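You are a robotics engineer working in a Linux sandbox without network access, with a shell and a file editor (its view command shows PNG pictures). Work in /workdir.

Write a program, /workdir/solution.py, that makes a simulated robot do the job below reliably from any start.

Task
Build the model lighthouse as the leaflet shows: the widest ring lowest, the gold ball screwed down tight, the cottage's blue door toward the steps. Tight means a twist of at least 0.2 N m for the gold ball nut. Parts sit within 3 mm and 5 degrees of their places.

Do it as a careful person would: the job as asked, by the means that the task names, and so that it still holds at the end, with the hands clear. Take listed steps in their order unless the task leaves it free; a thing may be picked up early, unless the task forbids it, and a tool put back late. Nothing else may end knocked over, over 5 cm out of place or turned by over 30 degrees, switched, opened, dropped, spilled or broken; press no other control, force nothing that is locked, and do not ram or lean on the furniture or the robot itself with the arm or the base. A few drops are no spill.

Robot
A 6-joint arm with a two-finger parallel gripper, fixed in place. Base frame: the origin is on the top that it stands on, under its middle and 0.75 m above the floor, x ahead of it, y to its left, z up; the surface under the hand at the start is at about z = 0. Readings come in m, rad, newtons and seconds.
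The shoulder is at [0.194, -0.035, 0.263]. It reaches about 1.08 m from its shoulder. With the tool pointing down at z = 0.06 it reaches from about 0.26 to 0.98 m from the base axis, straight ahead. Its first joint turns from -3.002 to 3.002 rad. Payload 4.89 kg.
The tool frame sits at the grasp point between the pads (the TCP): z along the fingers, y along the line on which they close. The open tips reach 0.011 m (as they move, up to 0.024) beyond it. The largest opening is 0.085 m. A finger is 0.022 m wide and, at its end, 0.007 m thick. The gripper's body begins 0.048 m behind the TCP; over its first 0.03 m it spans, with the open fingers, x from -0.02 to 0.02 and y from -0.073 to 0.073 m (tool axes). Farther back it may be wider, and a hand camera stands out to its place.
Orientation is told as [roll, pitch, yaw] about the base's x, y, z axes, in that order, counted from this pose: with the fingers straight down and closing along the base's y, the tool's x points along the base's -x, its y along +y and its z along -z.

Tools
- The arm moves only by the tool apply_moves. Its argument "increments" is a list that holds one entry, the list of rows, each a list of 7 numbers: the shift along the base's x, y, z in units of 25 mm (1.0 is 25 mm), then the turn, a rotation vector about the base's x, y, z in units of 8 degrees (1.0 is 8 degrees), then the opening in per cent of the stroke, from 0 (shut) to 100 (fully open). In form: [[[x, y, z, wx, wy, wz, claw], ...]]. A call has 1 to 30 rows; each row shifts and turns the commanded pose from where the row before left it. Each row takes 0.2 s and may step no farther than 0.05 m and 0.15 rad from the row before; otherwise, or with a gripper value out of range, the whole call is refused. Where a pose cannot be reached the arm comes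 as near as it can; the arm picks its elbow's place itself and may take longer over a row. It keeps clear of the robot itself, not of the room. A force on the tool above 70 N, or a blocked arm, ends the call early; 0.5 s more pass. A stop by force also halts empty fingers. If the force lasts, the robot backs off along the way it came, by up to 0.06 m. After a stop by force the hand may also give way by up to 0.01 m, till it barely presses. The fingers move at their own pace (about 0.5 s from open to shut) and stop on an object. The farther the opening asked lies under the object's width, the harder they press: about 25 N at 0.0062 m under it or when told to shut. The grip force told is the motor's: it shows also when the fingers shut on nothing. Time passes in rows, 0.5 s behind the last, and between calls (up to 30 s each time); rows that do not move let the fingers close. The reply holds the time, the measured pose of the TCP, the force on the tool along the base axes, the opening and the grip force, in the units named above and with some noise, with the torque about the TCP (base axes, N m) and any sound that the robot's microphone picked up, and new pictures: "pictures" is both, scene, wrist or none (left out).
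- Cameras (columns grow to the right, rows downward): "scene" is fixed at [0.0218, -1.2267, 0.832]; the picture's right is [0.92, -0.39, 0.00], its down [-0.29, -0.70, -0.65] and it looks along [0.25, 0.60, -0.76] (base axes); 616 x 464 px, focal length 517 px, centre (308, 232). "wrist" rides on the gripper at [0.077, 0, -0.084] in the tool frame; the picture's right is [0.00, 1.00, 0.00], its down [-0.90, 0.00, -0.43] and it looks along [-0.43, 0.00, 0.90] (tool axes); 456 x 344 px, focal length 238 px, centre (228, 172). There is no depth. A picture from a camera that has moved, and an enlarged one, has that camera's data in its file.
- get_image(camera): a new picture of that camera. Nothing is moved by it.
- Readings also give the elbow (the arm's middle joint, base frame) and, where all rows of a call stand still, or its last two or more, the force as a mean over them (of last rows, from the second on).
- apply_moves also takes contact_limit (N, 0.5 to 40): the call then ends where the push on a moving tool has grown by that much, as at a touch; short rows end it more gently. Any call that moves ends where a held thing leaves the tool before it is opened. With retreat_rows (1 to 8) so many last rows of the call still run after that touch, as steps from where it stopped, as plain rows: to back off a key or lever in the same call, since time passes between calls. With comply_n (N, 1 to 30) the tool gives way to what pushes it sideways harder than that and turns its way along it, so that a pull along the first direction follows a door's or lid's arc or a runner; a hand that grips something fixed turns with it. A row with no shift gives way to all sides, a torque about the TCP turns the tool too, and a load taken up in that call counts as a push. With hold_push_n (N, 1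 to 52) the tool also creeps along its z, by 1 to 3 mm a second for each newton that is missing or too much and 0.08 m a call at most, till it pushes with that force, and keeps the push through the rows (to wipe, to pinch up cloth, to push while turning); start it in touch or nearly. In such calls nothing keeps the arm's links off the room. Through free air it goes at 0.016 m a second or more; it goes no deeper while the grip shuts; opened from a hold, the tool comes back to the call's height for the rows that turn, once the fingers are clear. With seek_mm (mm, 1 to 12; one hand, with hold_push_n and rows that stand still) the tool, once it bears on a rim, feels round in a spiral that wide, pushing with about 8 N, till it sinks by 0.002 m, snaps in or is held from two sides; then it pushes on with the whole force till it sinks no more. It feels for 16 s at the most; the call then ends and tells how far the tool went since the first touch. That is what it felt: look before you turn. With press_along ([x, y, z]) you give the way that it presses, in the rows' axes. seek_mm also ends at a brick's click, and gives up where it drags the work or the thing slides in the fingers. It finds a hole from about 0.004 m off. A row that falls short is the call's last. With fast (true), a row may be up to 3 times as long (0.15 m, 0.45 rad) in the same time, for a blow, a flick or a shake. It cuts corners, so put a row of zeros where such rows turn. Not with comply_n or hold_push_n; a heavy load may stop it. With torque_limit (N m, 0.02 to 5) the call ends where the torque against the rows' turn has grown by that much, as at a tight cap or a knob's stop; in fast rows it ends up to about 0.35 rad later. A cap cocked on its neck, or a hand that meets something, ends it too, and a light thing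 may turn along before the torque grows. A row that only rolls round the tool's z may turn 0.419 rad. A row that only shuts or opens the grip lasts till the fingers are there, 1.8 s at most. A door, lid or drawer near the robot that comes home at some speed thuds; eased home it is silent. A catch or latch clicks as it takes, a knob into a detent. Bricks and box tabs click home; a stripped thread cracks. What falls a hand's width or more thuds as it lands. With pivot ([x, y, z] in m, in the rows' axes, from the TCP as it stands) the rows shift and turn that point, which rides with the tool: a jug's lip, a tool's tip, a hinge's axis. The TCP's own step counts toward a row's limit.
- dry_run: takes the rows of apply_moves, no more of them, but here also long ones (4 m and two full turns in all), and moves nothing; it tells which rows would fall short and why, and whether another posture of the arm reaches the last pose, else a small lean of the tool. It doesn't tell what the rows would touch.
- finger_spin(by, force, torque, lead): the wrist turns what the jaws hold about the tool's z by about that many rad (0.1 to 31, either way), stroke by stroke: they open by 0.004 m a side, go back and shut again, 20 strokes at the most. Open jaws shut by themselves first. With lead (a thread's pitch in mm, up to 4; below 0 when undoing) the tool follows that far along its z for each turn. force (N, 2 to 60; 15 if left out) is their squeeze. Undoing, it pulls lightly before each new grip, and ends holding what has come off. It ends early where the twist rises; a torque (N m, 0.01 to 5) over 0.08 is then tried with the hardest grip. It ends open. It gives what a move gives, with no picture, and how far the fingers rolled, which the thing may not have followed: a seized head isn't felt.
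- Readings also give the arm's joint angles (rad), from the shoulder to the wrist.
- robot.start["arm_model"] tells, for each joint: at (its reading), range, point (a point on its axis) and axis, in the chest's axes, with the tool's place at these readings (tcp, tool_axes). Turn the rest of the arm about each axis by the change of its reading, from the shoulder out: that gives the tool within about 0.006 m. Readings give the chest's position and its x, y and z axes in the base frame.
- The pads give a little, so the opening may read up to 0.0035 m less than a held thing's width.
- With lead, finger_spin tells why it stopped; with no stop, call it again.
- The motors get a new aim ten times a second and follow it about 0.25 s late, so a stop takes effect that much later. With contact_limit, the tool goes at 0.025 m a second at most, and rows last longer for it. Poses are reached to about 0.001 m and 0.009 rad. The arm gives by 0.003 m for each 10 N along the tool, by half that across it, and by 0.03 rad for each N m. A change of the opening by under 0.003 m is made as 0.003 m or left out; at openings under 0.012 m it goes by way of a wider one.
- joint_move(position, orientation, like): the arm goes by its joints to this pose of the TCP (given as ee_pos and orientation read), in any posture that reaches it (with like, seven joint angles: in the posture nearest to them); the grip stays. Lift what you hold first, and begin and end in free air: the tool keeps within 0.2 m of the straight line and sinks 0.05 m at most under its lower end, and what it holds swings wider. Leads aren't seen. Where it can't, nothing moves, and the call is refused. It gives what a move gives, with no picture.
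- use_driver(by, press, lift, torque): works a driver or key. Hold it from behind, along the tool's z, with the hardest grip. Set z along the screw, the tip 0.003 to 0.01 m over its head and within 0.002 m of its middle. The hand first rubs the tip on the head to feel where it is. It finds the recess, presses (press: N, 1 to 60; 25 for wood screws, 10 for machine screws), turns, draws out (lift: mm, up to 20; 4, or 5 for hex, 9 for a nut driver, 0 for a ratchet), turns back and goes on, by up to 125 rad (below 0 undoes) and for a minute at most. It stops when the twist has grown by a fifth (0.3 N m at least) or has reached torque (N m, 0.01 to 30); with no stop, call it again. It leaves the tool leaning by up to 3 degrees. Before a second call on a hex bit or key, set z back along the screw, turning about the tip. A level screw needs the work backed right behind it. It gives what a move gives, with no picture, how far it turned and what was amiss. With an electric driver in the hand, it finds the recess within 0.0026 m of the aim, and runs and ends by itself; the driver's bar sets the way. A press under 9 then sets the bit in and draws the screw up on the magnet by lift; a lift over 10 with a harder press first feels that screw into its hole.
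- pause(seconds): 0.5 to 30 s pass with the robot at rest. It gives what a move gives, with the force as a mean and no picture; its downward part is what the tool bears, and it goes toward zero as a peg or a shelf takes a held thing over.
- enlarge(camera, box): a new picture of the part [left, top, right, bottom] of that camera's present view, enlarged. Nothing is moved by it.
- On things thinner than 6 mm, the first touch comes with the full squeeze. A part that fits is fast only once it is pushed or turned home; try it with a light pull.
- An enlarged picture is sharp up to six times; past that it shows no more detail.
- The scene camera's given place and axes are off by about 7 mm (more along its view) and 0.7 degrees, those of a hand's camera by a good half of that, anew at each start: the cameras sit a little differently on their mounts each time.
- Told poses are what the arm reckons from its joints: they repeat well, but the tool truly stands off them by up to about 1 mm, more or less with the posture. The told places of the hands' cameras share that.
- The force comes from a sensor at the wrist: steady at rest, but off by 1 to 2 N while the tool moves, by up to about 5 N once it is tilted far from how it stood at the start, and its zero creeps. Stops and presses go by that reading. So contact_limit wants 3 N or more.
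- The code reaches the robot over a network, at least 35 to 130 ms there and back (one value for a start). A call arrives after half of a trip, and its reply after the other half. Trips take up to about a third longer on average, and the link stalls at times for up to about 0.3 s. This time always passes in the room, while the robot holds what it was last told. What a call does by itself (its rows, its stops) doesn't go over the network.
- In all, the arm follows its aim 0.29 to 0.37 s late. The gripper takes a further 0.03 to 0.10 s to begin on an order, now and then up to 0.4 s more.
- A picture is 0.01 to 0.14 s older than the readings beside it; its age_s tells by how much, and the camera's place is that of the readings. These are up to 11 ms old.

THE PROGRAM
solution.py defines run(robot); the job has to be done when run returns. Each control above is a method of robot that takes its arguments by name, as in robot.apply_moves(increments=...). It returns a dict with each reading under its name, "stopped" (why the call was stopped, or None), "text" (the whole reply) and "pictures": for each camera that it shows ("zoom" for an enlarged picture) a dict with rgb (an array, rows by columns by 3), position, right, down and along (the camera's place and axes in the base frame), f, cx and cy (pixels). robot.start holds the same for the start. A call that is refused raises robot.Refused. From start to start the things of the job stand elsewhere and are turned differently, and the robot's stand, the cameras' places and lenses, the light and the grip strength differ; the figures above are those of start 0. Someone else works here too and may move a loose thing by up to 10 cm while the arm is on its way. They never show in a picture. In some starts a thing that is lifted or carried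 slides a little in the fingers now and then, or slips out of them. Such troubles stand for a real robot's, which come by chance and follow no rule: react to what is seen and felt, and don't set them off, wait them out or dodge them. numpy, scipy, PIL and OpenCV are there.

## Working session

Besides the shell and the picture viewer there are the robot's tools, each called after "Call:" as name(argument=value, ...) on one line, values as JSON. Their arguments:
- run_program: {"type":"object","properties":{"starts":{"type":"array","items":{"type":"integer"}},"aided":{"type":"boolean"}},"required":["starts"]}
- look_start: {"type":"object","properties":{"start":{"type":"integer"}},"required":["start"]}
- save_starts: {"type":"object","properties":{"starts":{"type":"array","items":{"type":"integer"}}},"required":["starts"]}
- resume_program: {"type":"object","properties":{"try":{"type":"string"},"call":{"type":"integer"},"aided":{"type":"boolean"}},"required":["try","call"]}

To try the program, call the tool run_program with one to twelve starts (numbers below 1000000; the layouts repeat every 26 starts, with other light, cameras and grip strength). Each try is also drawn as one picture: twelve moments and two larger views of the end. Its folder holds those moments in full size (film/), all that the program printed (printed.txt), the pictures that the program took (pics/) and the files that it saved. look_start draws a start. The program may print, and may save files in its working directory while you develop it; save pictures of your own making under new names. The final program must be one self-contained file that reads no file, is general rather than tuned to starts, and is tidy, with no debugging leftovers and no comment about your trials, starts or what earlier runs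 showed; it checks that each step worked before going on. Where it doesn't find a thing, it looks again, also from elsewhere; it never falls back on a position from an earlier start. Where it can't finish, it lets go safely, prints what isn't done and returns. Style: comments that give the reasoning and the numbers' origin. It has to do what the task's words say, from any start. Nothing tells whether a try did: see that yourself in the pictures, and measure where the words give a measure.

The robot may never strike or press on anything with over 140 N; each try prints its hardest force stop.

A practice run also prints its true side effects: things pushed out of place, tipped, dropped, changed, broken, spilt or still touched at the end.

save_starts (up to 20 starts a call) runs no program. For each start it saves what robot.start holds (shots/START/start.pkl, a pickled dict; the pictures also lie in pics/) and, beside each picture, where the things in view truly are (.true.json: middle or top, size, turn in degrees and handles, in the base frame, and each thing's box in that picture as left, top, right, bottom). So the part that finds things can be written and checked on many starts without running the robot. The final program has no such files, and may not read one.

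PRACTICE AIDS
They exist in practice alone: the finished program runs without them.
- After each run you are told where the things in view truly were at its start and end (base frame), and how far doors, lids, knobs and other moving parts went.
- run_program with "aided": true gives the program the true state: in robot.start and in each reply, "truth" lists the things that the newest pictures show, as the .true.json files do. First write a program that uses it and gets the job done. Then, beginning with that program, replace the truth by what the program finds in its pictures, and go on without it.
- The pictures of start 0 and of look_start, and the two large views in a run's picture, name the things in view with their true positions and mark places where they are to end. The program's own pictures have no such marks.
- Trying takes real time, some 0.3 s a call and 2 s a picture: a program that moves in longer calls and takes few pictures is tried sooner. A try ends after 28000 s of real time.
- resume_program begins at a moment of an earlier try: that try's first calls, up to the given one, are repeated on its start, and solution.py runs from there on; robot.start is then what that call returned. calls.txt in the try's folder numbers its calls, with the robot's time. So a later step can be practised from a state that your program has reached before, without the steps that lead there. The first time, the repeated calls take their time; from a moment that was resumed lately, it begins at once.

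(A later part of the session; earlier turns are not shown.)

```bash
cd /workdir && cat src/a_geom.py src/b_shape.py src/c_models.py
```

```text
import contextlib
import functools
import itertools

import cv2
import numpy as np
from scipy.spatial import ConvexHull
from scipy.spatial.transform import Rotation

MM = 1e-3
DEG = np.pi / 180
EX, EY, UP = np.eye(3)


# ----------------------------------------------------------------------------
# Poses (4 x 4 matrices)
# ----------------------------------------------------------------------------

def unit(v):
    v = np.asarray(v, float)
    return v / np.maximum(np.linalg.norm(v, axis=-1, keepdims=True), 1e-12)


def turn(rotvec):
    return Rotation.from_rotvec(rotvec).as_matrix()


def rotvec_of(rot):
    return Rotation.from_matrix(rot).as_rotvec()


def pose(rot=None, at=(0, 0, 0)):
    out = np.eye(4)
    if rot is not None:
        out[:3, :3] = rot
    out[:3, 3] = at
    return out


def inverse(p):
    return pose(p[:3, :3].T, -p[:3, :3].T @ p[:3, 3])


def apply(p, points):
    return np.asarray(points, float) @ p[:3, :3].T + p[:3, 3]


def shifted(p, by):
    return pose(p[:3, :3], p[:3, 3] + by)


def nudged(p, step):
    """The pose shifted by step[:3] and turned by step[3:] about its own origin."""
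    return pose(turn(step[3:]) @ p[:3, :3], p[:3, 3] + step[:3])


def turned_about(p, pivot, rotvec):
    rot = turn(rotvec)
    return pose(rot, pivot - rot @ pivot) @ p


def step_between(a, b):
    return np.r_[b[:3, 3] - a[:3, 3], rotvec_of(b[:3, :3] @ a[:3, :3].T)]


def swing(a, b):
    """The smallest rotation that takes direction a to direction b."""
    axis = np.cross(a, b)
    if np.linalg.norm(axis) < 1e-9:
        axis = np.cross(a, EX if abs(a[0]) < 0.9 else EY)
    return turn(unit(axis) * angle(a, b))


def angle(a, b):
    return float(np.arccos(np.clip(unit(a) @ unit(b), -1, 1)))


def heading(v):
    return float(np.arctan2(v[1], v[0]))


def level(azimuth):
    return np.array([np.cos(azimuth), np.sin(azimuth), 0.0])


def wrap(a):
    return (a + np.pi) % (2 * np.pi) - np.pi


def gap(a, b):
    """Distance and angle between two poses."""
    return np.linalg.norm(step_between(a, b).reshape(2, 3), axis=1)


def line_points(a, b, step):
    """Points along a line, evenly spread, none at its ends."""
    a, b = np.asarray(a, float), np.asarray(b, float)
    n = max(1, int(round(np.linalg.norm(b - a) / step)))
    return a + (np.arange(n)[:, None] + 0.5) / n * (b - a)


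# ----------------------------------------------------------------------------
# Shapes. Each can tell which points lie inside it, which edges a camera would
# see on it, and gives points on its skin for clearance checks.
# ----------------------------------------------------------------------------

class Lathe:
    """A solid of revolution about z. The profile is (radius, height) in mm,
    anticlockwise. Corners blunter than `crease` show only as an outline.
    A corner in a straight run is a painted line. Without `floor` its lower
    end is a mere cut, with no edge."""

    def __init__(self, profile, crease=28 * DEG, step=2.0 * MM, floor=True):
        self.profile = np.array(profile, float) * MM
        self.step, self.floor = step, floor
        ahead = np.roll(self.profile, -1, 0) - self.profile
        self.normal = unit(np.c_[ahead[:, 1], -ahead[:, 0]])
        bend = (self.normal * np.roll(self.normal, 1, 0)).sum(1)
        self.sharp = (bend < np.cos(crease)) | (bend > 0.99999)
        self.low = self.profile.min(0) * [0, 1] - [0, MM]
        self.cell = 0.1 * MM
        size = np.ceil((self.profile.max(0) + MM - self.low) / self.cell).astype(int)
        self.solid = np.zeros(size[::-1], np.uint8)
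        cv2.fillPoly(self.solid, [np.round((self.profile - self.low) / self.cell).astype(np.int32)], 1)
        # Shrunk a little, so that an edge does not hide itself.
        self.solid = cv2.erode(self.solid, np.ones((5, 5), np.uint8))

    def inside(self, points):
        col = np.minimum(np.hypot(points[..., 0], points[..., 1]) / self.cell, self.solid.shape[1] - 1)
        row = np.clip((points[..., 2] - self.low[1]) / self.cell, 0, self.solid.shape[0] - 1)
        return self.solid[row.astype(int), col.astype(int)] > 0

    def edges(self, eye):
        points, tangents = [], []
        rho, toward = max(np.hypot(eye[0], eye[1]), 1e-9), heading(eye)
        for k, (r, z) in enumerate(self.profile):
            if r > 0 and (self.floor or z > self.profile[0, 1]):
                count = max(20, int(2 * np.pi * r / self.step))
                phi = (np.arange(count) + 0.5) * 2 * np.pi / count
                facing = [n[0] * (rho * np.cos(phi - toward) - r) + n[1] * (eye[2] - z) > 0
                          for n in (self.normal[k - 1], self.normal[k])]
                if self.sharp[k]:
                    phi = phi[facing[0] | facing[1]]
                else:
                    phi = phi[facing[0] != facing[1]]
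                points.append(np.c_[r * np.cos(phi), r * np.sin(phi), np.full(len(phi), z)])
                tangents.append(np.c_[-np.sin(phi), np.cos(phi), np.zeros(len(phi))])
            # The two lines at which the view grazes the cone up to the next corner.
            nr, nz = self.normal[k]
            if nr > 0.05:
                graze = (r - nz * (eye[2] - z) / nr) / rho
                if abs(graze) < 1:
                    r1, z1 = self.profile[(k + 1) % len(self.profile)]
                    for side in (-1, 1):
                        out = level(toward + side * np.arccos(graze))
                        a, b = r * out + z * UP, r1 * out + z1 * UP
                        points.append(line_points(a, b, self.step))
                        tangents.append(np.tile(unit(b - a), (len(points[-1]), 1)))
        return np.vstack(points), np.vstack(tangents)

    def skin(self, step):
        out = []
        for a, b in zip(self.profile, np.roll(self.profile, -1, 0)):
            for r, z in np.vstack([a, line_points(a, b, step)[:int(np.linalg.norm(b - a) > step) * 99]]):
                phi = np.linspace(0, 2 * np.pi, max(1, int(2 * np.pi * r / step)), endpoint=False)
                out.append(np.c_[r * np.cos(phi), r * np.sin(phi), np.full(len(phi), z)])
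        return np.vstack(out)


class Block:
    """A convex solid given by its corners (mm). `shown` picks the edges to look for."""

    def __init__(self, corners, step=2.0 * MM, shown=None):
        self.corners = np.array(corners, float) * MM
        hull = ConvexHull(self.corners)
        self.faces = hull.simplices
        self.planes = np.unique(np.round(hull.equations, 6), axis=0)
        points, tangents, sides = [np.zeros((0, 3))], [np.zeros((0, 3))], [np.zeros((0, 2, 4))]
        for i, j in itertools.combinations(range(len(self.faces)), 2):
            shared = np.intersect1d(self.faces[i], self.faces[j])
            if len(shared) == 2 and hull.equations[i, :3] @ hull.equations[j, :3] < 0.97:
                a, b = self.corners[shared]
                if shown is None or shown(a / MM, b / MM):
                    points.append(line_points(a, b, step))
                    tangents.append(np.tile(unit(b - a), (len(points[-1]), 1)))
                    sides.append(np.tile(hull.equations[[i, j]], (len(points[-1]), 1, 1)))
        self.points, self.tangents, self.sides = map(np.concatenate, (points, tangents, sides))

    def inside(self, points):
        return (points @ self.planes[:, :3].T + self.planes[:, 3] < -0.2 * MM).all(-1)

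    def edges(self, eye):
        seen = (self.sides @ np.append(eye, 1) > 0).any(1)
        return self.points[seen], self.tangents[seen]

    def hull(self):
        return Hull.around(self.corners, self.planes[:, :3])

    def skin(self, step):
        out = [self.corners]
        for a, b, c in self.corners[self.faces]:
            n = int(max(np.linalg.norm(b - a), np.linalg.norm(c - a), np.linalg.norm(c - b)) / step) + 1
            i, j = np.nonzero(np.add.outer(np.arange(n + 1), np.arange(n + 1)) <= n)
            out.append(a + np.outer(i / n, b - a) + np.outer(j / n, c - a))
        return np.vstack(out)


class Lines:
    """Edges without a body (mm). With `facing` they show from that side only."""

    def __init__(self, lines, step=2.0 * MM, facing=None):
        lines = np.array(lines, float) * MM
        runs = [line_points(a, b, step) for a, b in lines]
        self.points = np.vstack(runs)
        self.tangents = np.vstack([np.tile(unit(b - a), (len(run), 1)) for (a, b), run in zip(lines, runs)])
        self.facing = facing

    def inside(self, points):
        return np.zeros(points.shape[:-1], bool)

    def edges(self, eye):
        if self.facing is None:
            return self.points, self.tangents
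        seen = unit(eye - self.points) @ self.facing > 0.15
        return self.points[seen], self.tangents[seen]

    def skin(self, step):
        return np.zeros((0, 3))


class Shape:
    """Several solids as one thing."""

    def __init__(self, *solids, grain=3 * MM):
        self.solids = solids
        self.round = all(isinstance(solid, Lathe) for solid in solids)
        points = np.vstack([s.skin(grain) for s in solids])
        self.skin = points[np.unique(np.round(points / grain * 1.3), axis=0, return_index=True)[1]]
        self.outer = points[ConvexHull(points).vertices]
        self.hull = Hull.around(self.outer)
        self.middle = (points.min(0) + points.max(0)) / 2
        self.radius = float(np.linalg.norm(points - self.middle, axis=1).max())

    def hides(self, points, eye, steps=44):
        """Which of the points this thing hides from the eye (all in its own frame)."""
        ray = unit(eye - points)
        offset = points - self.middle
        mid = -(offset * ray).sum(1)
        half = np.sqrt(np.maximum(mid ** 2 - (offset ** 2).sum(1) + self.radius ** 2, 0))
        near = np.maximum(mid - half, 0)
        far = np.minimum(mid + half, np.linalg.norm(eye - points, axis=1))
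        hidden = far > near
        if hidden.any():
            # Steps are short near the point, where thin walls matter most.
            share = np.linspace(0.04, 1, steps) ** 1.5
            along = near[hidden, None] + (far - near)[hidden, None] * share
            probes = points[hidden, None] + along[..., None] * ray[hidden, None]
            hidden[hidden] = np.any([s.inside(probes).any(1) for s in self.solids], axis=0)
        return hidden

    def edges(self, eye, most=None):
        points, tangents = map(np.vstack, zip(*[s.edges(eye) for s in self.solids]))
        if most and len(points) > most:
            some = np.linspace(0, len(points) - 1, most).astype(int)
            points, tangents = points[some], tangents[some]
        seen = ~self.hides(points, eye)
        return points[seen], tangents[seen]


class Hull:
    """A convex stand-in for a thing, for clearances and for what it hides."""

    # 16 directions round the axis at three heights, and the poles: within 2 % on a cylinder.
    SIDES = np.array([np.cos(e) * level(a) + np.sin(e) * UP for a in np.arange(16) * np.pi / 8
                      for e in (-np.pi / 4, 0, np.pi / 4)] + [UP, -UP])

    def __init__(self, normals, limits, middle, radius):
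        self.normals, self.limits, self.middle, self.radius = normals, limits, middle, radius

    @classmethod
    def around(cls, points, sides=SIDES):
        middle = (points.min(0) + points.max(0)) / 2
        return cls(sides, (points @ sides.T).max(0), middle, np.linalg.norm(points - middle, axis=1).max())

    def at(self, where):
        normals = self.normals @ where[:3, :3].T
        return Hull(normals, self.limits + normals @ where[:3, 3], apply(where, self.middle), self.radius)

    def grown(self, by):
        return Hull(self.normals, self.limits + by, self.middle, self.radius + by)

    def distance(self, points):
        return (points @ self.normals.T - self.limits).max(-1)

    def cuts(self, points, eye):
        """Which sight lines from these points to the eye pass through it."""
        room = self.limits - points @ self.normals.T
        rate = (eye - points) @ self.normals.T
        share = room / np.where(np.abs(rate) < 1e-12, 1e-12, rate)
        enters = np.where(rate < 0, share, 0).max(1)
        leaves = np.where(rate >= 0, share, 1).min(1)
        return np.maximum(enters, 0) < np.minimum(leaves, 1)


def box(x, y, z):
    return list(itertools.product(x, y, z))


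def loop(points):
    return [(a, b) for a, b in zip(points, list(points[1:]) + [points[0]])]


# ----------------------------------------------------------------------------
# The hand and the kit. Sizes are in mm, measured from close pictures; a part's
# origin is the middle of its underside.
# ----------------------------------------------------------------------------

STROKE = 0.085
CAMERA_AT = np.array([0.077, 0.0, -0.084])
CAMERA_AXES = np.array([[0, 1, 0], unit([-0.90, 0, -0.43]), unit([-0.43, 0, 0.90])]).T
DOWNWARD = np.diag([-1.0, 1.0, -1.0])       # the tool's axes at orientation [0, 0, 0]
PAD_HALF_WIDTH, PAD_LENGTH = 11 * MM, 37.5 * MM


def fingertip(opening):
    """How far the tips reach beyond the TCP: they swing on 57 mm links, 11.5 mm out when open."""
    return np.sqrt(0.057 ** 2 - (opening / 2 - 5.2 * MM) ** 2) - 31.6 * MM


def pointing(azimuth, lean=0.0):
    """The tool's axes with its camera looking toward `azimuth`. Leaning lowers the camera."""
    return turn(azimuth * UP) @ turn(-lean * EY) @ DOWNWARD


class Hand:
    """The gripper and its camera at one opening, in the tool's frame."""

    def __init__(self, opening):
        y, tip = opening / 2 / MM, fingertip(opening) / MM
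        fingers, body = [], []
        for s in (-1, 1):
            pad = (s * y, s * (y + 6.5))
            fingers += [box((-11, 11), pad, (tip - 37.5, tip - 2.5)) + box((-8.5, 8.5), pad, (tip,)),
                        box((-7.5, 7.5), (s * y, s * (y + 13)), (tip - 40, tip - 6))]
            body += [box((-19.5, 19.5), (s * (y + 3), s * (y + 19)), (tip - 37,))
                     + box((-13.5, 13.5), (s * (y + 31),), (tip - 45, tip - 57))
                     + box((-19.5, 19.5), (s * 12, s * 68), (-72, -90))]
        body += [box((-20, 20), (-22, 22), (-48,)) + box((-30, 30), (-41, 41), (-82, -98)),
                 [r * level(a) + z * UP for a in np.arange(12) * np.pi / 6 for r, z in ((39, -92), (46, -200))],
                 box((-54, -31), (-17, 17), (-119, -81)),
                 [(x, s, z) for s in (-13, 13) for x, z in ((69, -90), (87, -81), (97, -104), (76, -114))],
                 [(x, s, z) for s in (-7, 7) for x, z in ((35, -112), (70, -98), (76, -112), (37, -126))]]
        blocks = [Block(corners) for corners in fingers + body]
        self.hulls = [block.hull() for block in blocks]
        # Points 5 mm apart cannot straddle the 8 mm rod. The body keeps 3 mm more room than the fingers.
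        skins = [block.skin(5 * MM) for block in blocks]
        points = np.vstack(skins)
        spare = np.repeat([0] * len(fingers) + [3 * MM] * len(body), [len(skin) for skin in skins])
        keep = np.unique(np.round(points / (5 * MM)), axis=0, return_index=True)[1]
        keep = keep[np.min([hull.distance(points[keep]) for hull in self.hulls], axis=0) > -MM]
        corners = np.vstack([block.corners for block in blocks])
        corner_spare = np.repeat([0] * len(fingers) + [3 * MM] * len(body), [len(b.corners) for b in blocks])
        self.fine = np.c_[np.vstack([points[keep], corners]), np.r_[spare[keep], corner_spare]]
        # For a quick first sifting: the corners, and the middle plane that the rod would cross.
        middle = keep[(np.abs(points[keep, 1]) < 2.5 * MM) & (points[keep, 2] > -0.125)]
        self.rough = np.c_[np.vstack([points[middle], corners]), np.r_[spare[middle], corner_spare]]


@functools.lru_cache(None)
def _hand(millimetres):
    return Hand(millimetres * MM)


def hand(opening):
    return _hand(int(round(min(opening, STROKE) / MM)))


HAND_CORNERS = np.array([(*p, 1) for p in hand(STROKE).rough[ConvexHull(hand(STROKE).rough[:, :3]).vertices, :3]])


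class Grip:
    """Where the tool stands in a part's frame, the part's width there, and how poor the hold is."""

    def __init__(self, tool, width, flaw):
        self.tool, self.width, self.flaw = tool, width, flaw


def side_grips(width, band, azimuths=(0,), leans=(0, 15, 25, 35, 42, 50, 65, 90, 115, 135)):
    """Grips across a part, whose sides can be held between the two heights of `band` (mm).

    The pads meet the part along an upright line; the more of it they cover (up to 14 mm), and
    the nearer it runs to their middle, the firmer the hold."""
    low, high = np.array(band) * MM
    line = np.linspace(low, high, 40)
    wanted = min(14 * MM, high - low)
    tip, grips = fingertip(width * MM), []
    for lean in np.unique(np.r_[leans, np.negative(leans)]) * DEG:
        rot = pointing(0, lean)
        for across, height in itertools.product((0, -5 * MM, 5 * MM), np.arange(low - 6 * MM, high + 4 * MM, 2 * MM)):
            tool = pose(rot, height * UP - rot @ [across, 0, tip - 9 * MM * np.sin(lean) ** 2])
            x, _, z = apply(inverse(tool), line[:, None] * UP).T
            covered = (high - low) * np.mean((np.abs(x) < PAD_HALF_WIDTH - MM) & (z < tip - 0.5 * MM))
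            if covered > 0.5 * wanted:
                flaw = 3 * max(1 - covered / wanted, 0) + 60 * abs(across) + 0.5 * abs(lean)
                grips += [Grip(pose(turn(a * DEG * UP)) @ tool, width * MM, flaw) for a in azimuths]
    return grips


def chimney_grips(roof):
    """Grips by the chimney, with the tips 1 mm clear of the roof. They keep the arm higher than any other."""
    tips = np.vstack([hand(opening).fine[:, :3] for opening in (8 * MM, 20 * MM)])
    return [Grip(grip.tool, grip.width, grip.flaw + 1) for grip in side_grips(8, (23, 33), (0, 90), (0, 15, 20, 25, 35))
            if roof.hull().distance(apply(grip.tool, tips)).min() > MM]


def end_grips(height):
    """The grip by both ends, which only serves to move a lying part out of a corner."""
    rot = np.c_[EY, UP, EX]
    return [Grip(pose(rot, height * MM / 2 * UP - (fingertip(height * MM) - 6 * MM) * EX), height * MM, 3.0)]


class Kind:
    """One piece of the kit.

    seat: where it belongs in the rock's frame (mm). alike: turns that leave it as it was.
    rests: the directions (own frame) that can point down when it lies on the table, upright first.
    sure: the share of its edges that a true match shows at the least; less on dark, clear or shiny things."""

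    def __init__(self, name, shape, colour, seat=(0, 0, 0), grips=(), alike=None, rests=(-UP,), sure=0.58):
        self.name, self.shape, self.colour, self.sure = name, shape, colour, sure
        self.seat = pose(None, np.array(seat) * MM)
        self.grips = sorted(grips, key=lambda grip: grip.flaw)
        self.alike = np.array(ALL_ROUND if alike is None else alike)
        self.round = len(self.alike) >= len(ALL_ROUND)
        self.rests = unit(rests)
        self.height = self.shape.outer[:, 2].max()

    def resting(self, rot, spot, floor=0.0):
        """The pose, turned so, with its middle over the spot and its lowest point on the floor."""
        at = np.r_[spot[:2], 0] - rot @ self.shape.middle
        at[2] = floor - (self.shape.outer @ rot[2]).min()
        return pose(rot, at)

    def __str__(self):
        return self.name


def middle_of(kind, where):
    return apply(where, kind.shape.middle)


def tilt_of(kind, where):
    """How far the part is from standing upright."""
    return float(np.arccos(min((where @ kind.alike)[:, 2, 2].max(), 1)))


ALL_ROUND = [pose(turn(a * UP)) for a in np.arange(24) * 15 * DEG]
HALF_ROUND = ALL_ROUND[::12]
BORE = 4.5
ROCK_TOP, ROD_TOP, RING_HEIGHT = 24, 223, 26
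DECK = ROCK_TOP + 5 * RING_HEIGHT           # where the gallery stands
PLINTH_AT = (95, -0.6)


def ring_kind(k, name, colour):
    """The tower tapers by 2.3 mm in radius from ring to ring."""
    foot, top = 30.05 - 2.3 * k, 27.45 - 2.3 * k
    shape = Shape(Lathe([(BORE, 0), (foot - 0.7, 0), (foot, 0.8), (top, RING_HEIGHT), (BORE, RING_HEIGHT)]))
    return Kind(name, shape, colour, (0, 0, ROCK_TOP + k * RING_HEIGHT), side_grips(2 * foot - 1, (2, 25)),
                rests=[-UP, (1, 0, 0.1), UP])


def cottage_shape():
    walls = [box((-26, 26), (15, 19), (0, 30)), box((-26, 26), (-19, -15), (0, 30)),
             box((22, 26), (-19, 19), (0, 30)), box((-26, -22), (-19, 19), (0, 30))]
    edges = [side for x, y in ((26, 19), (22, 15)) for z in (0, 30)
             for side in loop([(x, y, z), (-x, y, z), (-x, -y, z), (x, -y, z)])]
    edges += [((x, y, 0), (x, y, 30)) for x in (-26, 26) for y in (-19, 19)]
    return Shape(*[Block(wall, shown=lambda a, b: False) for wall in walls], Lines(edges))


def either_way_up(height):
    return ALL_ROUND + [pose(turn(np.pi * EY), height * MM * UP) @ spin for spin in ALL_ROUND]


RINGS = [ring_kind(k, name + " ring", name.split()[1]) for k, name in enumerate(
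    ["widest white", "wide red", "middle white", "narrow red", "narrowest white"])]
COTTAGE = Kind("cottage", cottage_shape(), "white", (*PLINTH_AT, ROCK_TOP),
               side_grips(38, (2, 29), (0, 180)) + side_grips(52, (2, 29), (90, 270)),
               ALL_ROUND[:1], [-UP, EY, -EY, EX, -EX, UP])
GABLED = Block(box((-29, 29), (-22, 22), (6, 11)) + box((-29, 29), (0,), (25,)))
COTTAGE_ROOF = Kind("cottage roof",
                    Shape(GABLED, Block(box((-4, 4), (-4, 4), (20, 33))), Block(box((-21, 21), (-14, 14), (0, 6.5)))),
                    "brick", (*PLINTH_AT, ROCK_TOP + 24),
                    side_grips(58, (7, 20), (90,)) + side_grips(44, (6, 11), leans=(0, 15, 25)) + chimney_grips(GABLED),
                    HALF_ROUND, [-UP, EX, (0, 0.77, 0.63)], sure=0.5)
GALLERY = Kind("gallery",
               Shape(Lathe([(BORE, 0), (27.5, 0), (28.5, 1.2), (28.5, 4.1), (15.2, 4.1), (13.65, 8), (BORE, 8)]),
                     Lathe([(26.7, 13.8), (28.5, 13.8), (28.5, 15.2), (26.7, 15.2)])),
               "dark", (0, 0, DECK), side_grips(57, (2, 15)), rests=[-UP, EX, UP], sure=0.38)
LENS = Kind("lens", Shape(Lathe([(BORE, 0), (9.4, 0), (10.2, 2), (10.2, 22), (9.4, 24), (BORE, 24)], step=1.2 * MM)),
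            "yellow", (0, 0, DECK + 9), side_grips(20.4, (2, 23)) + end_grips(24),
            either_way_up(24), [-UP, EX], sure=0.5)
GLASS = Kind("lantern glass", Shape(Lathe([(16, 0), (18.9, 0), (18.9, 3), (18.9, 29), (18.9, 32), (16, 32)])),
             "glass", (0, 0, DECK + 5), side_grips(37.8, (2, 31)), either_way_up(32), [-UP, EX], sure=0.42)
ROUND_ROOF = Kind("round roof", Shape(Lathe([(BORE, 0), (23.3, 0), (24, 0.8), (24, 7.8), (9.35, 21), (BORE, 21)])),
                  "red", (0, 0, DECK + 36.7), side_grips(48, (2, 7.5)), rests=[-UP, (0.67, 0, 0.74), UP])
NUT = Kind("gold ball nut",
           Shape(Lathe([(0, 20), (4, 12), (4, 0), (9, 0), (9, 2.7), (11.2, 3.5), (13, 7.9), (13, 14.5),
                        (11.3, 18.2), (7.7, 21.1), (0, 23)], crease=55 * DEG, step=1.2 * MM)),
           "gold", (0, 0, DECK + 57.7), side_grips(26, (7, 15.5)) + end_grips(23),
           rests=[(np.sin(a), 0, -np.cos(a)) for a in np.array([0, 60, 87, 116, 148]) * DEG], sure=0.45)

# The leaflet's steps 2 to 13; step 1 is the rock, which stands ready.
PARTS = [COTTAGE, COTTAGE_ROOF, *RINGS, GALLERY, LENS, GLASS, ROUND_ROOF, NUT]

# The rock's origin is under its rod, with x toward the plinth and the steps on the -y side.
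ROCK_BODY = Block([(x, y, ROCK_TOP) for x, y in [
    (-52, 7.5), (-13, 46.3), (20, 49), (88, 42.8), (138.8, 12.5), (143.8, -11.3), (117.8, -53.8), (60.6, -78),
    (32.5, -80.6), (-32, -58.4), (-51, -14.4)]] + [(x, y, 0) for x, y in [
        (-66, 4), (-64, -17), (-41, -62), (34, -89), (100, -66), (131, -56), (154.5, -7), (147, 19), (92, 50),
        (24, 56.6), (-15, 53.5), (-27, 49)]], step=5 * MM)
PLINTH = Block([(PLINTH_AT[0] + x, PLINTH_AT[1] + y, z) for x, y, z in
                box((-20.4, 20.4), (-13.4, 13.4), (31,)) + box((-21.6, 21.6), (-14.6, 14.6), (ROCK_TOP, 29.3))],
               step=1.5 * MM)
STEPS = Block(box((82.7, 106.7), (-80.4, -60), (23.7,)) + box((82.7, 106.7), (-93, -60), (0, 8)),
              shown=lambda a, b: False)
TOP_STEP = Lines(loop([(82.7, -70, 23.7), (82.7, -80.4, 23.7), (106.7, -80.4, 23.7), (106.7, -61, 23.7)])[:3])


def rod_from(height):
    """The rod above that height: M8, with a chamfered end 6 mm across."""
    return Lathe([(0, height), (4, height), (4, ROD_TOP - 2.7), (3.03, ROD_TOP), (0, ROD_TOP)],
                 crease=60 * DEG, step=1.5 * MM if height > DECK else 4 * MM, floor=False)


ROCK = Kind("rock", Shape(ROCK_BODY, PLINTH, STEPS, TOP_STEP, rod_from(ROCK_TOP), grain=6 * MM), "grey",
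            alike=ALL_ROUND[:1])
ROCK_MARKS = Shape(PLINTH, TOP_STEP, rod_from(ROCK_TOP), grain=6 * MM)     # its crisp features
ROCK_BASE, PLINTH_ALONE = Shape(ROCK_BODY, grain=20 * MM), Shape(PLINTH)
ROD_END = Shape(rod_from(ROD_TOP - 25))
ROCK_HULLS = [ROCK_BODY.hull(), PLINTH.hull(), STEPS.hull(), Shape(rod_from(ROCK_TOP)).hull]

BOARD_TOP = 8 * MM
BOARD = Kind("board", Shape(Block(box((-130, 130), (-90, 90), (0, 8)), 6 * MM, lambda a, b: min(a[2], b[2]) > 7),
                            grain=20 * MM), "board", alike=HALF_ROUND)


def beyond_board(board, points):
    return (np.abs(apply(inverse(board), points)) - BOARD.shape.outer.max(0))[:, :2].max(1)


# The leaflet's origin is the middle of its lower edge; it leans away along x.
LEAFLET_BODY = Block([(x, y, z) for y in (-210, 210) for x, z in ((0, 0), (0, 3), (191, 266), (195, 266), (195, 0))],
                     8 * MM, lambda a, b: all(p[0] < 192 and p[2] > 1 for p in (a, b)))
LEAFLET = Kind("leaflet", Shape(LEAFLET_BODY, grain=40 * MM), "print", alike=ALL_ROUND[:1])
```

```bash
cd /workdir && cat src/d_view.py src/e_arm.py src/f_world.py
```

```text
# ----------------------------------------------------------------------------
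# Pictures, and fitting a shape's edges to them
# ----------------------------------------------------------------------------

class Mount:
    """How a camera truly sits: a shift and a turn (its own axes) from where it is told to be."""

    def __init__(self):
        self.error = np.zeros(6)

    def pose(self):
        return pose(turn(self.error[3:]), self.error[:3])


class View:
    """A picture with its camera. `screens` are the hulls of things that may block the view."""

    def __init__(self, picture, mount, screens=()):
        self.picture, self.mount, self.screens = picture, mount, list(screens)
        self.rgb = np.asarray(picture["rgb"], np.float32)
        # Edges are sought on a square-root scale, on which dark ones count as much as bright ones.
        self.tone = 20 * np.sqrt(self.rgb + 8)
        self.f = picture["f"]
        self.centre = np.array([picture["cx"], picture["cy"]]) - 0.5    # pixel k spans k to k + 1
        self.size = np.array(self.rgb.shape[1::-1])
        left, _, right = np.linalg.svd(np.c_[picture["right"], picture["down"], picture["along"]])
        self.told = pose(left @ right, picture["position"])
        self._blurred, self._open = {}, None

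    @property
    def eye(self):
        return self.told @ self.mount.pose()

    def project(self, points):
        local = apply(inverse(self.eye), points)
        return self.centre + self.f * local[..., :2] / np.maximum(local[..., 2:], 1e-3)

    def frames(self, pixels, margin=0):
        return ((pixels >= margin) & (pixels <= self.size - 1 - margin)).all(-1)

    def ray(self, pixels):
        flat = (np.asarray(pixels, float) - self.centre) / self.f
        return np.concatenate([flat, np.ones_like(flat[..., :1])], -1) @ self.eye[:3, :3].T

    def on_level(self, pixels, height):
        """Where the rays through these pixels meet a level plane."""
        ray, eye = self.ray(pixels), self.eye[:3, 3]
        return eye + ray * ((height - eye[2]) / np.minimum(ray[..., 2:], -1e-3))

    def scale(self, point):
        """Pixels to the metre at that point."""
        return self.f / max(apply(inverse(self.eye), point)[2], 0.02)

    def tones(self, pixels, sigma):
        sigma = round(2 * sigma) / 2
        if sigma not in self._blurred:
            self._blurred[sigma] = cv2.GaussianBlur(self.tone, (0, 0), sigma)
        flat = np.asarray(pixels, np.float32).reshape(-1, pixels.shape[-2], 2)
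        out = cv2.remap(self._blurred[sigma], flat, None, cv2.INTER_LINEAR, borderMode=cv2.BORDER_REPLICATE)
        return out.reshape(pixels.shape[:-1] + (3,))

    def colours(self, pixels):
        return (self.tones(pixels, 1.0) / 20) ** 2 - 8

    def shows(self, pixels):
        """Which of these pixels are in the picture and not taken up by the hand."""
        if self._open is None:
            every = np.stack(np.meshgrid(*[np.arange(0, n, 4) for n in self.size]), -1)
            near = self.eye[:3, 3] + 0.15 * unit(self.ray(every))
            self._open = ~self.blocked(near.reshape(-1, 3)).reshape(every.shape[:2])
            self._open = cv2.erode(self._open.astype(np.uint8), np.ones((5, 5), np.uint8)) > 0
        cells = np.clip(pixels / 4 + 0.5, 0, np.array(self._open.shape[::-1]) - 1).astype(int)
        return self.frames(pixels) & self._open[cells[..., 1], cells[..., 0]]

    def blocked(self, points):
        out = np.zeros(len(points), bool)
        for hull in self.screens:
            out |= hull.cuts(points, self.eye[:3, 3])
        return out


def direction_of(view, point):
    return unit(view.eye[:3, 3] - point)


class Trace:
    """A shape's edge points in one view, each with the picture's edges that lie near it."""

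    CHOICES = 3

    def __init__(self, view, shape, where, reach):
        self.view = view
        local, tangent = shape.edges(apply(inverse(where), view.eye[:3, 3]))
        self.expected = len(local)
        points = apply(where, local)
        pixels = view.project(points)
        along = view.project(points + 0.1 * MM * tangent @ where[:3, :3].T) - pixels
        self.scale = view.f / np.maximum(apply(inverse(view.eye), points)[:, 2], 0.02)
        # An edge seen end-on has no direction in the picture.
        keep = view.frames(pixels, 3) & (np.linalg.norm(along, axis=1) > 0.02 * MM * self.scale)
        keep[keep] = ~view.blocked(points[keep])
        self.local, self.pixels, self.scale = local[keep], pixels[keep], self.scale[keep]
        along = unit(along[keep])
        self.normal = np.c_[-along[:, 1], along[:, 0]]
        self.offset = self.strength = np.zeros((0, self.CHOICES))
        if len(self.local):
            self._search(along, reach * np.median(self.scale) + 2.5)

    def _search(self, along, reach_px):
        stride = max(1.0, reach_px / 24)
        count = int(reach_px / stride) + 2
        steps = np.arange(-count, count + 1) * stride
        line = self.pixels[:, None] + steps[:, None] * self.normal[:, None]
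        rows = [self.view.tones(line + k * stride * along[:, None], stride) for k in (-1.5, 0, 1.5)]
        mean = sum(rows) / 3
        across = np.linalg.norm(mean[:, 2:] - mean[:, :-2], axis=2) / 2
        # A true edge changes across its line, not along it: this drops edges that merely cross.
        lengthwise = np.linalg.norm(rows[2] - rows[0], axis=2)[:, 1:-1] / 3
        before, here, after = across[:, :-2], across[:, 1:-1], across[:, 2:]
        peak = (here >= before) & (here > after) & self.view.frames(line[:, 2:-2], 1)
        strength = np.where(peak, np.maximum(here - 2 * lengthwise[:, 1:-1], 0), 0)
        offset = steps[2:-2] + stride * 0.5 * (before - after) / np.minimum(before - 2 * here + after, -1e-6)
        best = np.argsort(-strength, axis=1)[:, :self.CHOICES]
        self.offset = np.take_along_axis(offset, best, 1)
        # Grain and wood figure stay under about 2 grey levels a pixel; from 8 on an edge is plain.
        self.strength = np.clip((np.take_along_axis(strength, best, 1) - 1.5) / 6, 0, 1)

    def misfit(self, where, slack):
        """Each point's distance (m) from its likeliest edge, and how far that match is trusted."""
        moved = ((self.view.project(apply(where, self.local)) - self.pixels) * self.normal).sum(1)
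        off = (moved[:, None] - self.offset) / self.scale[:, None]
        trust = self.strength * np.exp(-0.5 * off ** 2 / (slack ** 2 + (0.6 / self.scale[:, None]) ** 2))
        best = trust.argmax(1)[:, None]
        return np.take_along_axis(off, best, 1)[:, 0], np.take_along_axis(trust, best, 1)[:, 0]

    def slopes(self, where):
        """How the misfits change with the thing's pose and with the camera's mount."""
        points, eye = apply(where, self.local), self.view.eye
        seen = apply(inverse(eye), points)
        push = np.c_[self.normal, -(self.normal * seen[:, :2]).sum(1) / seen[:, 2]]
        world = push @ eye[:3, :3].T
        return np.c_[world, np.cross(points - where[:3, 3], world)], -np.c_[push, np.cross(seen, push)]


class Fit:
    """A pose with its evidence. The pictures hold `count` of the shape's edge points, which is
    the share `seen` of them all; the share `score` of these lie on an edge."""

    def __init__(self, where, shifts, trust, expected):
        self.pose, self.shifts, self.count = where, shifts, len(trust)
        self.score, self.seen = float(trust.sum() / max(len(trust), 12)), len(trust) / max(expected, 1)

    @property
    def latest(self):
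        """The pose as the arm reckons it in the posture of the last view."""
        return shifted(self.pose, self.shifts[-1])


def best_fit(fits):
    return max(fits, key=lambda one: one.score)


FREE = np.array([0.02, 0.02, 0.02, 0.5, 0.5, 0.5])      # how far a pose may stray from its guess
FLAT = np.array([0.02, 0.02, 1e-3, 1e-4, 1e-4, 0.5])    # ... when the thing is known to lie level
ON_TABLE = FLAT * [1, 1, 0.01, 1, 1, 1]                 # ... and its height is to serve as the datum


def fit(shape, guess, views, reach, spread=FREE, finest=0.15 * MM, mount=None):
    """Pull the shape's edges onto the pictures' edges, from up to `reach` away.

    The arm's told pose is off by up to a millimetre, differently for each view, so every
    view may shift by about that much. With `mount`, the camera's seat is
    solved for too (the task gives about 4 mm and 0.4 degrees for it)."""
    where, shifts = guess.copy(), np.zeros((len(views), 3))
    slack, last = reach / 2, 0
    while last < 2:
        last += slack <= finest
        # While the match is loose the views must agree, or each would settle on whatever edge is nearest.
        play = 0.6 * MM if len(views) > 1 and slack < 0.7 * MM else 1e-6
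        sigma = np.r_[spread, np.array([4, 4, 6]) * MM, [0.4 * DEG] * 3, [play] * shifts.size]
        traces = [Trace(view, shape, shifted(where, shift), 2.5 * slack) for view, shift in zip(views, shifts)]
        for _ in range(3):
            state = np.r_[step_between(guess, where), mount.error if mount else np.zeros(6), shifts.ravel()]
            normal, pull = np.diag(sigma ** -2.0), state / sigma ** 2
            if shape.round:     # its turn about its own axis cannot be seen, so it is held
                normal[3:6, 3:6] += 1e10 * np.outer(where[:3, 2], where[:3, 2])
            for k, trace in enumerate(traces):
                if len(trace.local) < 8:
                    continue
                off, trust = trace.misfit(shifted(where, shifts[k]), slack)
                by_pose, by_mount = trace.slopes(shifted(where, shifts[k]))
                rows = np.zeros((len(off), len(sigma)))
                rows[:, :6], rows[:, 12 + 3 * k:15 + 3 * k] = by_pose, by_pose[:, :3]
                if mount:
                    rows[:, 6:12] = by_mount
                # Neighbouring points err together: a view counts as 60 measurements at the most.
                weight = trust * min(1, 60 / len(off)) / ((slack / 2) ** 2 + (0.3 / trace.scale) ** 2)
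                normal += rows.T @ (rows * weight[:, None])
                pull += rows.T @ (off * weight)
            step = -np.linalg.solve(normal, pull)
            where, shifts = nudged(where, step[:6]), shifts + step[12:].reshape(-1, 3)
            if mount:
                mount.error = mount.error + step[6:12]
        slack = max(slack * 0.6, finest)
    trust = np.concatenate([t.misfit(shifted(where, s), 1.5 * finest)[1] for t, s in zip(traces, shifts)])
    return Fit(where, shifts, trust, sum(trace.expected for trace in traces))


# ----------------------------------------------------------------------------
# The arm. Link lengths and ranges are those of robot.start["arm_model"].
# ----------------------------------------------------------------------------

SHOULDER = np.array([0.06, 0.0, 0.2628])    # on the first joint's axis
UPPER_ARM, FOREARM, SIDEWAYS, WRIST, TOOL = 0.425, 0.392, 0.134, 0.1, 0.242
WRIST_GIRTH = 0.07                          # round the wrist's middle, its housings included
# A little inside the joints' ranges, and clear of the stretched elbow and the folded wrist.
# Below -1.9 rad of the first joint the elbow meets the post on the robot's stand.
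JOINT_LOW = np.array([-1.85, -1.6, 0.25, -1.1, 0.45, -2.97])
JOINT_HIGH = np.array([2.9, 1.9, 2.75, 4.7, 2.7, 2.97])
STAND = Block(box((-160, 160), (-150, 150), (0, 60))).hull()


def joints_for(tools):
    """The six joint angles, elbow up, for one pose or many.

    Too far out they give the stretched arm, and too near the base's axis they are NaN."""
    x, z = tools[..., :3, 0], tools[..., :3, 2]
    centre = tools[..., :3, 3] - TOOL * z - SHOULDER
    with np.errstate(invalid="ignore"):
        pan = (np.arctan2(centre[..., 1], centre[..., 0])
               - np.arcsin(SIDEWAYS / np.hypot(centre[..., 0], centre[..., 1])))
    out = np.stack([np.cos(pan), np.sin(pan), 0 * pan], -1)
    side = np.cross(UP, out)
    link = unit(np.cross(z, side))
    reach, rise = ((centre - WRIST * link) * out).sum(-1), (centre - WRIST * link)[..., 2]
    stretch = (reach ** 2 + rise ** 2 - UPPER_ARM ** 2 - FOREARM ** 2) / (2 * UPPER_ARM * FOREARM)
    elbow = np.arccos(np.clip(stretch, -1, 1))
    lift = np.arctan2(reach, rise) - np.arctan2(FOREARM * np.sin(elbow), UPPER_ARM + FOREARM * np.cos(elbow))
    bend = lift + elbow + wrap(np.pi / 2 - np.arctan2((link * out).sum(-1), link[..., 2]))
    twist = np.arccos(np.clip((z * side).sum(-1), -1, 1))
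    roll = np.arctan2((np.cross(-link, x) * z).sum(-1), -(link * x).sum(-1))
    return np.stack([pan, lift, elbow, bend, twist, roll], -1)


def within_range(joints):
    return ((joints >= JOINT_LOW) & (joints <= JOINT_HIGH)).all(-1)


def skeleton(joints):
    """The tool's pose, and balls (x, y, z, radius) that fill the arm's links."""
    pan, lift, elbow, bend, twist, roll = joints
    out, side = level(pan), level(pan + np.pi / 2)
    upper, fore, link = (np.sin(a) * out + np.cos(a) * UP
                         for a in (lift, lift + elbow, lift + elbow - bend + np.pi / 2))
    z = np.cos(twist) * side + np.sin(twist) * np.cross(side, link)
    x = -np.cos(roll) * link - np.sin(roll) * np.cross(z, link)
    knee = SHOULDER + UPPER_ARM * upper
    end = knee + FOREARM * fore
    centre = end + SIDEWAYS * side + WRIST * link
    links = [(SHOULDER + 0.5 * UPPER_ARM * upper + 0.138 * side, knee + 0.138 * side, 0.065),
             (knee + 0.007 * side, knee + 0.1 * fore, 0.06), (knee + 0.007 * side, end + 0.007 * side, 0.04),
             (end - 0.02 * side, end + SIDEWAYS * side, 0.048),
             (centre - (WRIST + 0.025) * link, centre, 0.048), (centre - 0.025 * z, centre + 0.05 * z, 0.048)]
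    balls = [np.c_[np.linspace(a, b, n), np.full(n, radius)] for a, b, radius in links
             for n in [int(np.linalg.norm(b - a) / 0.03) + 2]]
    return pose(np.c_[x, np.cross(z, x), z], centre + TOOL * z), np.vstack(balls)


def effort(a, b):
    """How many rows the step between two poses needs: a row may go 0.05 m and 0.15 rad."""
    far, turned = gap(a, b)
    return max(far / 0.045, turned / 0.135)


def joint_path(start, goal):
    """Poses a row apart along which the joints turn evenly, with a gentle start and end."""
    first, last = joints_for(start), joints_for(goal)
    shares = np.linspace(0, 1, 21)
    poses = [skeleton(first + s * (last - first))[0] for s in shares]
    done = np.r_[0, np.cumsum([effort(a, b) for a, b in zip(poses, poses[1:])])] + 1e-9 * shares
    speeds = np.r_[0.5, np.ones(max(int(np.ceil(done[-1])) - 1, 0)), 0.5]
    marks = np.interp(np.cumsum(speeds) / speeds.sum() * done[-1], done, shares)
    return [skeleton(first + s * (last - first))[0] for s in marks]


class Mishap(Exception):
    """A step went wrong; it may be tried again after a new look."""


class Blocked(Mishap):
    """The arm could not get to a pose."""


class Lost(Mishap):
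    """The whole table has been looked over in vain."""


class Arm:
    """The robot's controls, in terms of tool poses.

    `tool` is the measured pose and `aim` the commanded one, from which rows are counted."""

    def __init__(self, robot):
        self.robot = robot
        self.asked_opening, self.holding = robot.start["opening"], False
        self.heard_thud = False
        self.read(robot.start)

    def read(self, reply, aim=None):
        rot = Rotation.from_euler("xyz", reply["orientation"]).as_matrix() @ DOWNWARD
        self.tool, self.opening, self.reply = pose(rot, reply["ee_pos"]), reply["opening"], reply
        self.heard_thud |= "thud" in reply["text"]
        # The arm halts up to 1 mm from its aim, anew each time, and ignores smaller corrections. So the
        # aim is only drawn toward the reading by a part, which takes out what a stop has left of an offset.
        if aim is None or reply["stopped"] or effort(aim, self.tool) > 0.15:
            self.aim = self.tool
        else:
            self.aim = nudged(aim, 0.2 * step_between(aim, self.tool))
        # The fingers stop on what they hold, short of the opening asked.
        if self.holding and (self.opening < self.asked_opening + 1.5 * MM or "left the tool" in str(reply["stopped"])):
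            self.holding = False
            raise Mishap("it slipped out of the fingers")
        return reply["stopped"]

    def follow(self, poses, rest=1, **options):
        """Go through these poses and stand still for `rest` rows. Returns why it stopped, if it did."""
        poses = poses + poses[-1:] * rest
        claw = min(100 * self.asked_opening / STROKE, 100)
        for first in range(0, len(poses), 30):
            some = poses[first:first + 30]
            rows = [(step_between(a, b) / np.repeat([0.025, 8 * DEG], 3)).tolist() + [claw]
                    for a, b in zip([self.aim] + some, some)]
            stopped = self.read(self.robot.apply_moves(increments=[rows], **options), some[-1])
            if stopped or effort(self.tool, some[-1]) > 0.5:
                return stopped or "the pose is out of reach"
        return None

    def line(self, goal, speed=0.1, **options):
        """A straight move at that speed (m/s); a row lasts 0.2 s."""
        step = step_between(self.aim, goal)
        count = int(max(np.linalg.norm(step[:3]) / (0.2 * speed), effort(self.aim, goal))) + 1
        return self.follow([nudged(self.aim, step * k / count) for k in range(1, count + 1)], **options)

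    def open_to(self, opening):
        self.asked_opening, self.holding = float(np.clip(opening, 0, STROKE)), False
        self.follow([self.aim], rest=0)

    def grip(self, width, excess):
        """Shut with the full force, and tell whether something of that width, or up to `excess` more, is held.

        The pads give by up to 3.5 mm, so a right grip reads a little under the width."""
        self.open_to(width - 10 * MM)
        self.holding = width - 4.5 * MM < self.opening < width + excess
        return self.holding

    def touch_down(self, goal, force):
        """Go slowly toward the goal until the tool touches something. Tells whether it did.

        The force reading jumps by 2 N as the arm moves, so a touch counts when it is felt at rest too."""
        for _ in range(3):
            before = self.reply["ft_force"][2]
            if not self.line(goal, contact_limit=force):
                return False
            if self.reply["ft_force"][2] > before + 1.5:
                break
        return True

    def spin(self, **options):
        """Screw with the wrist, stroke by stroke; it ends with the fingers open. Returns why it stopped."""
        self.holding = False
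        stopped = self.read(self.robot.finger_spin(**options))
        self.asked_opening = self.opening
        return stopped

    def feel_down(self, width):
        """Press down lightly and feel round in a spiral (mm) until the held part sinks in."""
        self.follow([self.aim] * 5, hold_push_n=6, seek_mm=width, press_along=[0, 0, -1])
        self.aim = self.tool
        return self.reply["stopped"]


# ----------------------------------------------------------------------------
# What stands where, and which poses and ways are clear
# ----------------------------------------------------------------------------

# Between its stops the hand keeps above any part that may lie somewhere unseen: 33 mm and a board.
STRAYS = Hull(UP[None], np.array([0.041]), 0 * UP, np.inf)


class World:
    AMPLE = 0.03        # clearances are only told up to this
    OVERHANG = 0.095    # how far the hand may stand out over the border: its half width and 2 cm

    def __init__(self):
        self.rock = None
        self.loose = {}             # kind -> pose on the table
        self.built = []             # kinds that sit on the rock
        self.boards = []
        self.leaflet = None
        self.border = None          # the sides of the area that the kit takes up
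        self.failed = []            # tool poses that the arm could not get to
        self.held = None            # (kind, its pose in the tool's frame)

    @property
    def missing(self):
        """The parts that are still to be fitted, in the leaflet's order."""
        return [kind for kind in PARTS if kind not in self.built]

    def seat(self, kind):
        return self.rock @ kind.seat

    def over_seat(self, kind, spot):
        return np.linalg.norm((spot - self.seat(kind)[:3, 3])[:2]) < 0.02 and spot[2] > kind.seat[2, 3]

    def floors(self, spot):
        """The heights at which a thing can lie near the spot."""
        due = self.missing[0]
        if self.over_seat(due, spot):
            return (due.seat[2, 3], due.seat[2, 3] + 5 * MM)
        on_rock = ROCK_HULLS[0].at(self.rock).distance(np.r_[spot[:2], 0.02]) < 0.01
        return (0.0, BOARD_TOP, ROCK_TOP * MM)[:2 + bool(on_rock)]

    def draw_border(self):
        """The convex area round the kit and the robot. What stands outside it is not known."""
        points = [SHOULDER] + [where[:3, 3] for where in self.loose.values()]
        points += [apply(self.rock, ROCK.shape.middle) + 0.13 * level(a) for a in np.arange(12) * 30 * DEG]
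        points += [corner for where in self.boards for corner in apply(where, BOARD.shape.outer)]
        points += list(apply(self.leaflet, [-0.21 * EY, 0.21 * EY]))
        self.border = ConvexHull(np.array(points)[:, :2]).equations

    def beyond_border(self, points):
        if self.border is None:
            return np.zeros(points.shape[:-1])
        return (points[..., :2] @ self.border[:, :2].T + self.border[:, 2]).max(-1)

    def overhang(self, tools):
        """How far hand or wrist stand out over the border, at one pose or many."""
        corners = self.beyond_border(HAND_CORNERS @ np.swapaxes(tools[..., :3, :], -1, -2)).max(-1)
        return np.maximum(corners, self.beyond_border(tools[..., :3, 3] - TOOL * tools[..., :3, 2]) + WRIST_GIRTH)

    def allows(self, tools):
        """Which of the poses are in reach, over the known area, and unlike those that have failed."""
        joints = joints_for(tools)
        out = within_range(joints) & (self.overhang(tools) < self.OVERHANG)
        for failed in self.failed:
            out &= np.abs(joints - joints_for(failed)).max(-1) > 0.2
        return out

    def hulls(self, without=()):
        out = [STAND] + [BOARD.shape.hull.at(where) for where in self.boards if BOARD not in without]
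        out += [kind.shape.hull.at(where) for kind, where in self.loose.items() if kind not in without]
        out += [kind.shape.hull.at(self.seat(kind)) for kind in self.built if kind not in without]
        if self.rock is not None and ROCK not in without:
            out += [hull.at(self.rock) for hull in ROCK_HULLS]
        if self.leaflet is not None and LEAFLET not in without:
            out.append(LEAFLET_BODY.hull().at(self.leaflet))
        return out

    def room_at(self, balls, hulls):
        """The free room round each ball (x, y, z, radius)."""
        points, radius = balls[:, :3], balls[:, 3]
        room = np.minimum(points[:, 2], self.AMPLE + radius)
        for hull in hulls:
            near = ((points - hull.middle) ** 2).sum(1) < (hull.radius + self.AMPLE + radius) ** 2
            if near.any():
                room[near] = np.minimum(room[near], hull.distance(points[near]))
        return room - radius

    def rough_room(self, tools, opening, hulls):
        """An upper bound of the hand's clearance at many poses at once."""
        rough = hand(opening).rough
        points = rough[:, :3] @ tools[:, :3, :3].transpose(0, 2, 1) + tools[:, None, :3, 3]
        balls = np.c_[points.reshape(-1, 3), np.tile(rough[:, 3], len(tools))]
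        return self.room_at(balls, hulls).reshape(len(tools), -1).min(1)

    def room(self, tool, opening, hulls, laden=False):
        """The clearance of hand and arm (the arm with 10 mm to spare), and of the load if asked."""
        joints = joints_for(tool)
        if np.isnan(joints).any():
            return -1.0
        fine = hand(opening).fine
        balls = [np.c_[apply(tool, fine[:, :3]), fine[:, 3]], skeleton(joints)[1] + [0, 0, 0, 10 * MM]]
        if laden and self.held:
            kind, inside = self.held
            balls.append(np.c_[apply(tool @ inside, kind.shape.skin), np.zeros(len(kind.shape.skin))])
        return float(self.room_at(np.vstack(balls), hulls).min())

    @staticmethod
    def raised(tool, height):
        """The pose lifted to that height, and drawn in toward the base if the arm needs it."""
        inward = unit((SHOULDER - tool[:3, 3]) * [1, 1, 0])
        for pull in np.arange(0, 0.3, 0.03):
            out = shifted(tool, max(height - tool[2, 3], 0) * UP + pull * inward)
            if within_range(joints_for(out)):
                return out
        return tool

    def route(self, start, goal, opening):
        """Poses from start to goal that keep 15 mm clear, or less where the two ends do."""
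        hulls = self.hulls() + [STRAYS]
        ends = [(end[:3, 3], self.room(end, opening, hulls, True) - 1.5 * MM) for end in (start, goal)]
        overhang = max(self.OVERHANG, self.overhang(start)) + 0.05      # the way bulges beyond its ends

        def clear(tool):
            needed = min(15 * MM, *(room + 0.1 * np.linalg.norm(tool[:3, 3] - at) for at, room in ends))
            return self.overhang(tool) < overhang and self.room(tool, opening, hulls, True) >= needed

        legs = {}

        def leg(a, b):
            key = a.tobytes() + b.tobytes()
            if key not in legs:
                path = joint_path(a, b) if effort(a, b) > 1e-3 else []
                halves = [skeleton((joints_for(p) + joints_for(q)) / 2)[0] for p, q in zip([a] + path, path)]
                legs[key] = path if all(map(clear, path + halves)) else None
            return legs[key]

        def ways():
            yield []
            for height in (max(start[2, 3], goal[2, 3]), 0.16, 0.3, 0.38):
                up, over = self.raised(start, height), self.raised(goal, height)
                yield from ([up], [over], [up, over])
            # Failing these, by way of any poses near the two ends.
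            scatter = np.random.default_rng(0).normal(size=(2, 60, 6)) * [0.2, 0.25, 0.35, 0.3, 0.3, 0.4]
            near = []
            for end, steps in zip((start, goal), scatter):
                tools = [skeleton(joints)[0] for joints in joints_for(end) + steps]
                near.append([tool for tool in tools if tool[2, 3] > end[2, 3] and self.allows(tool)
                             and clear(tool) and leg(end, tool)][:8])
            yield from itertools.product(*near)

        for way in ways():
            stops = [start, *way, goal]
            if all(leg(a, b) is not None for a, b in zip(stops, stops[1:])):
                # A still row at each stop keeps the lagging arm from cutting the corner.
                paths = [leg(a, b) for a, b in zip(stops, stops[1:])]
                return [tool for path in paths for tool in path + path[-1:]]
        return None
```

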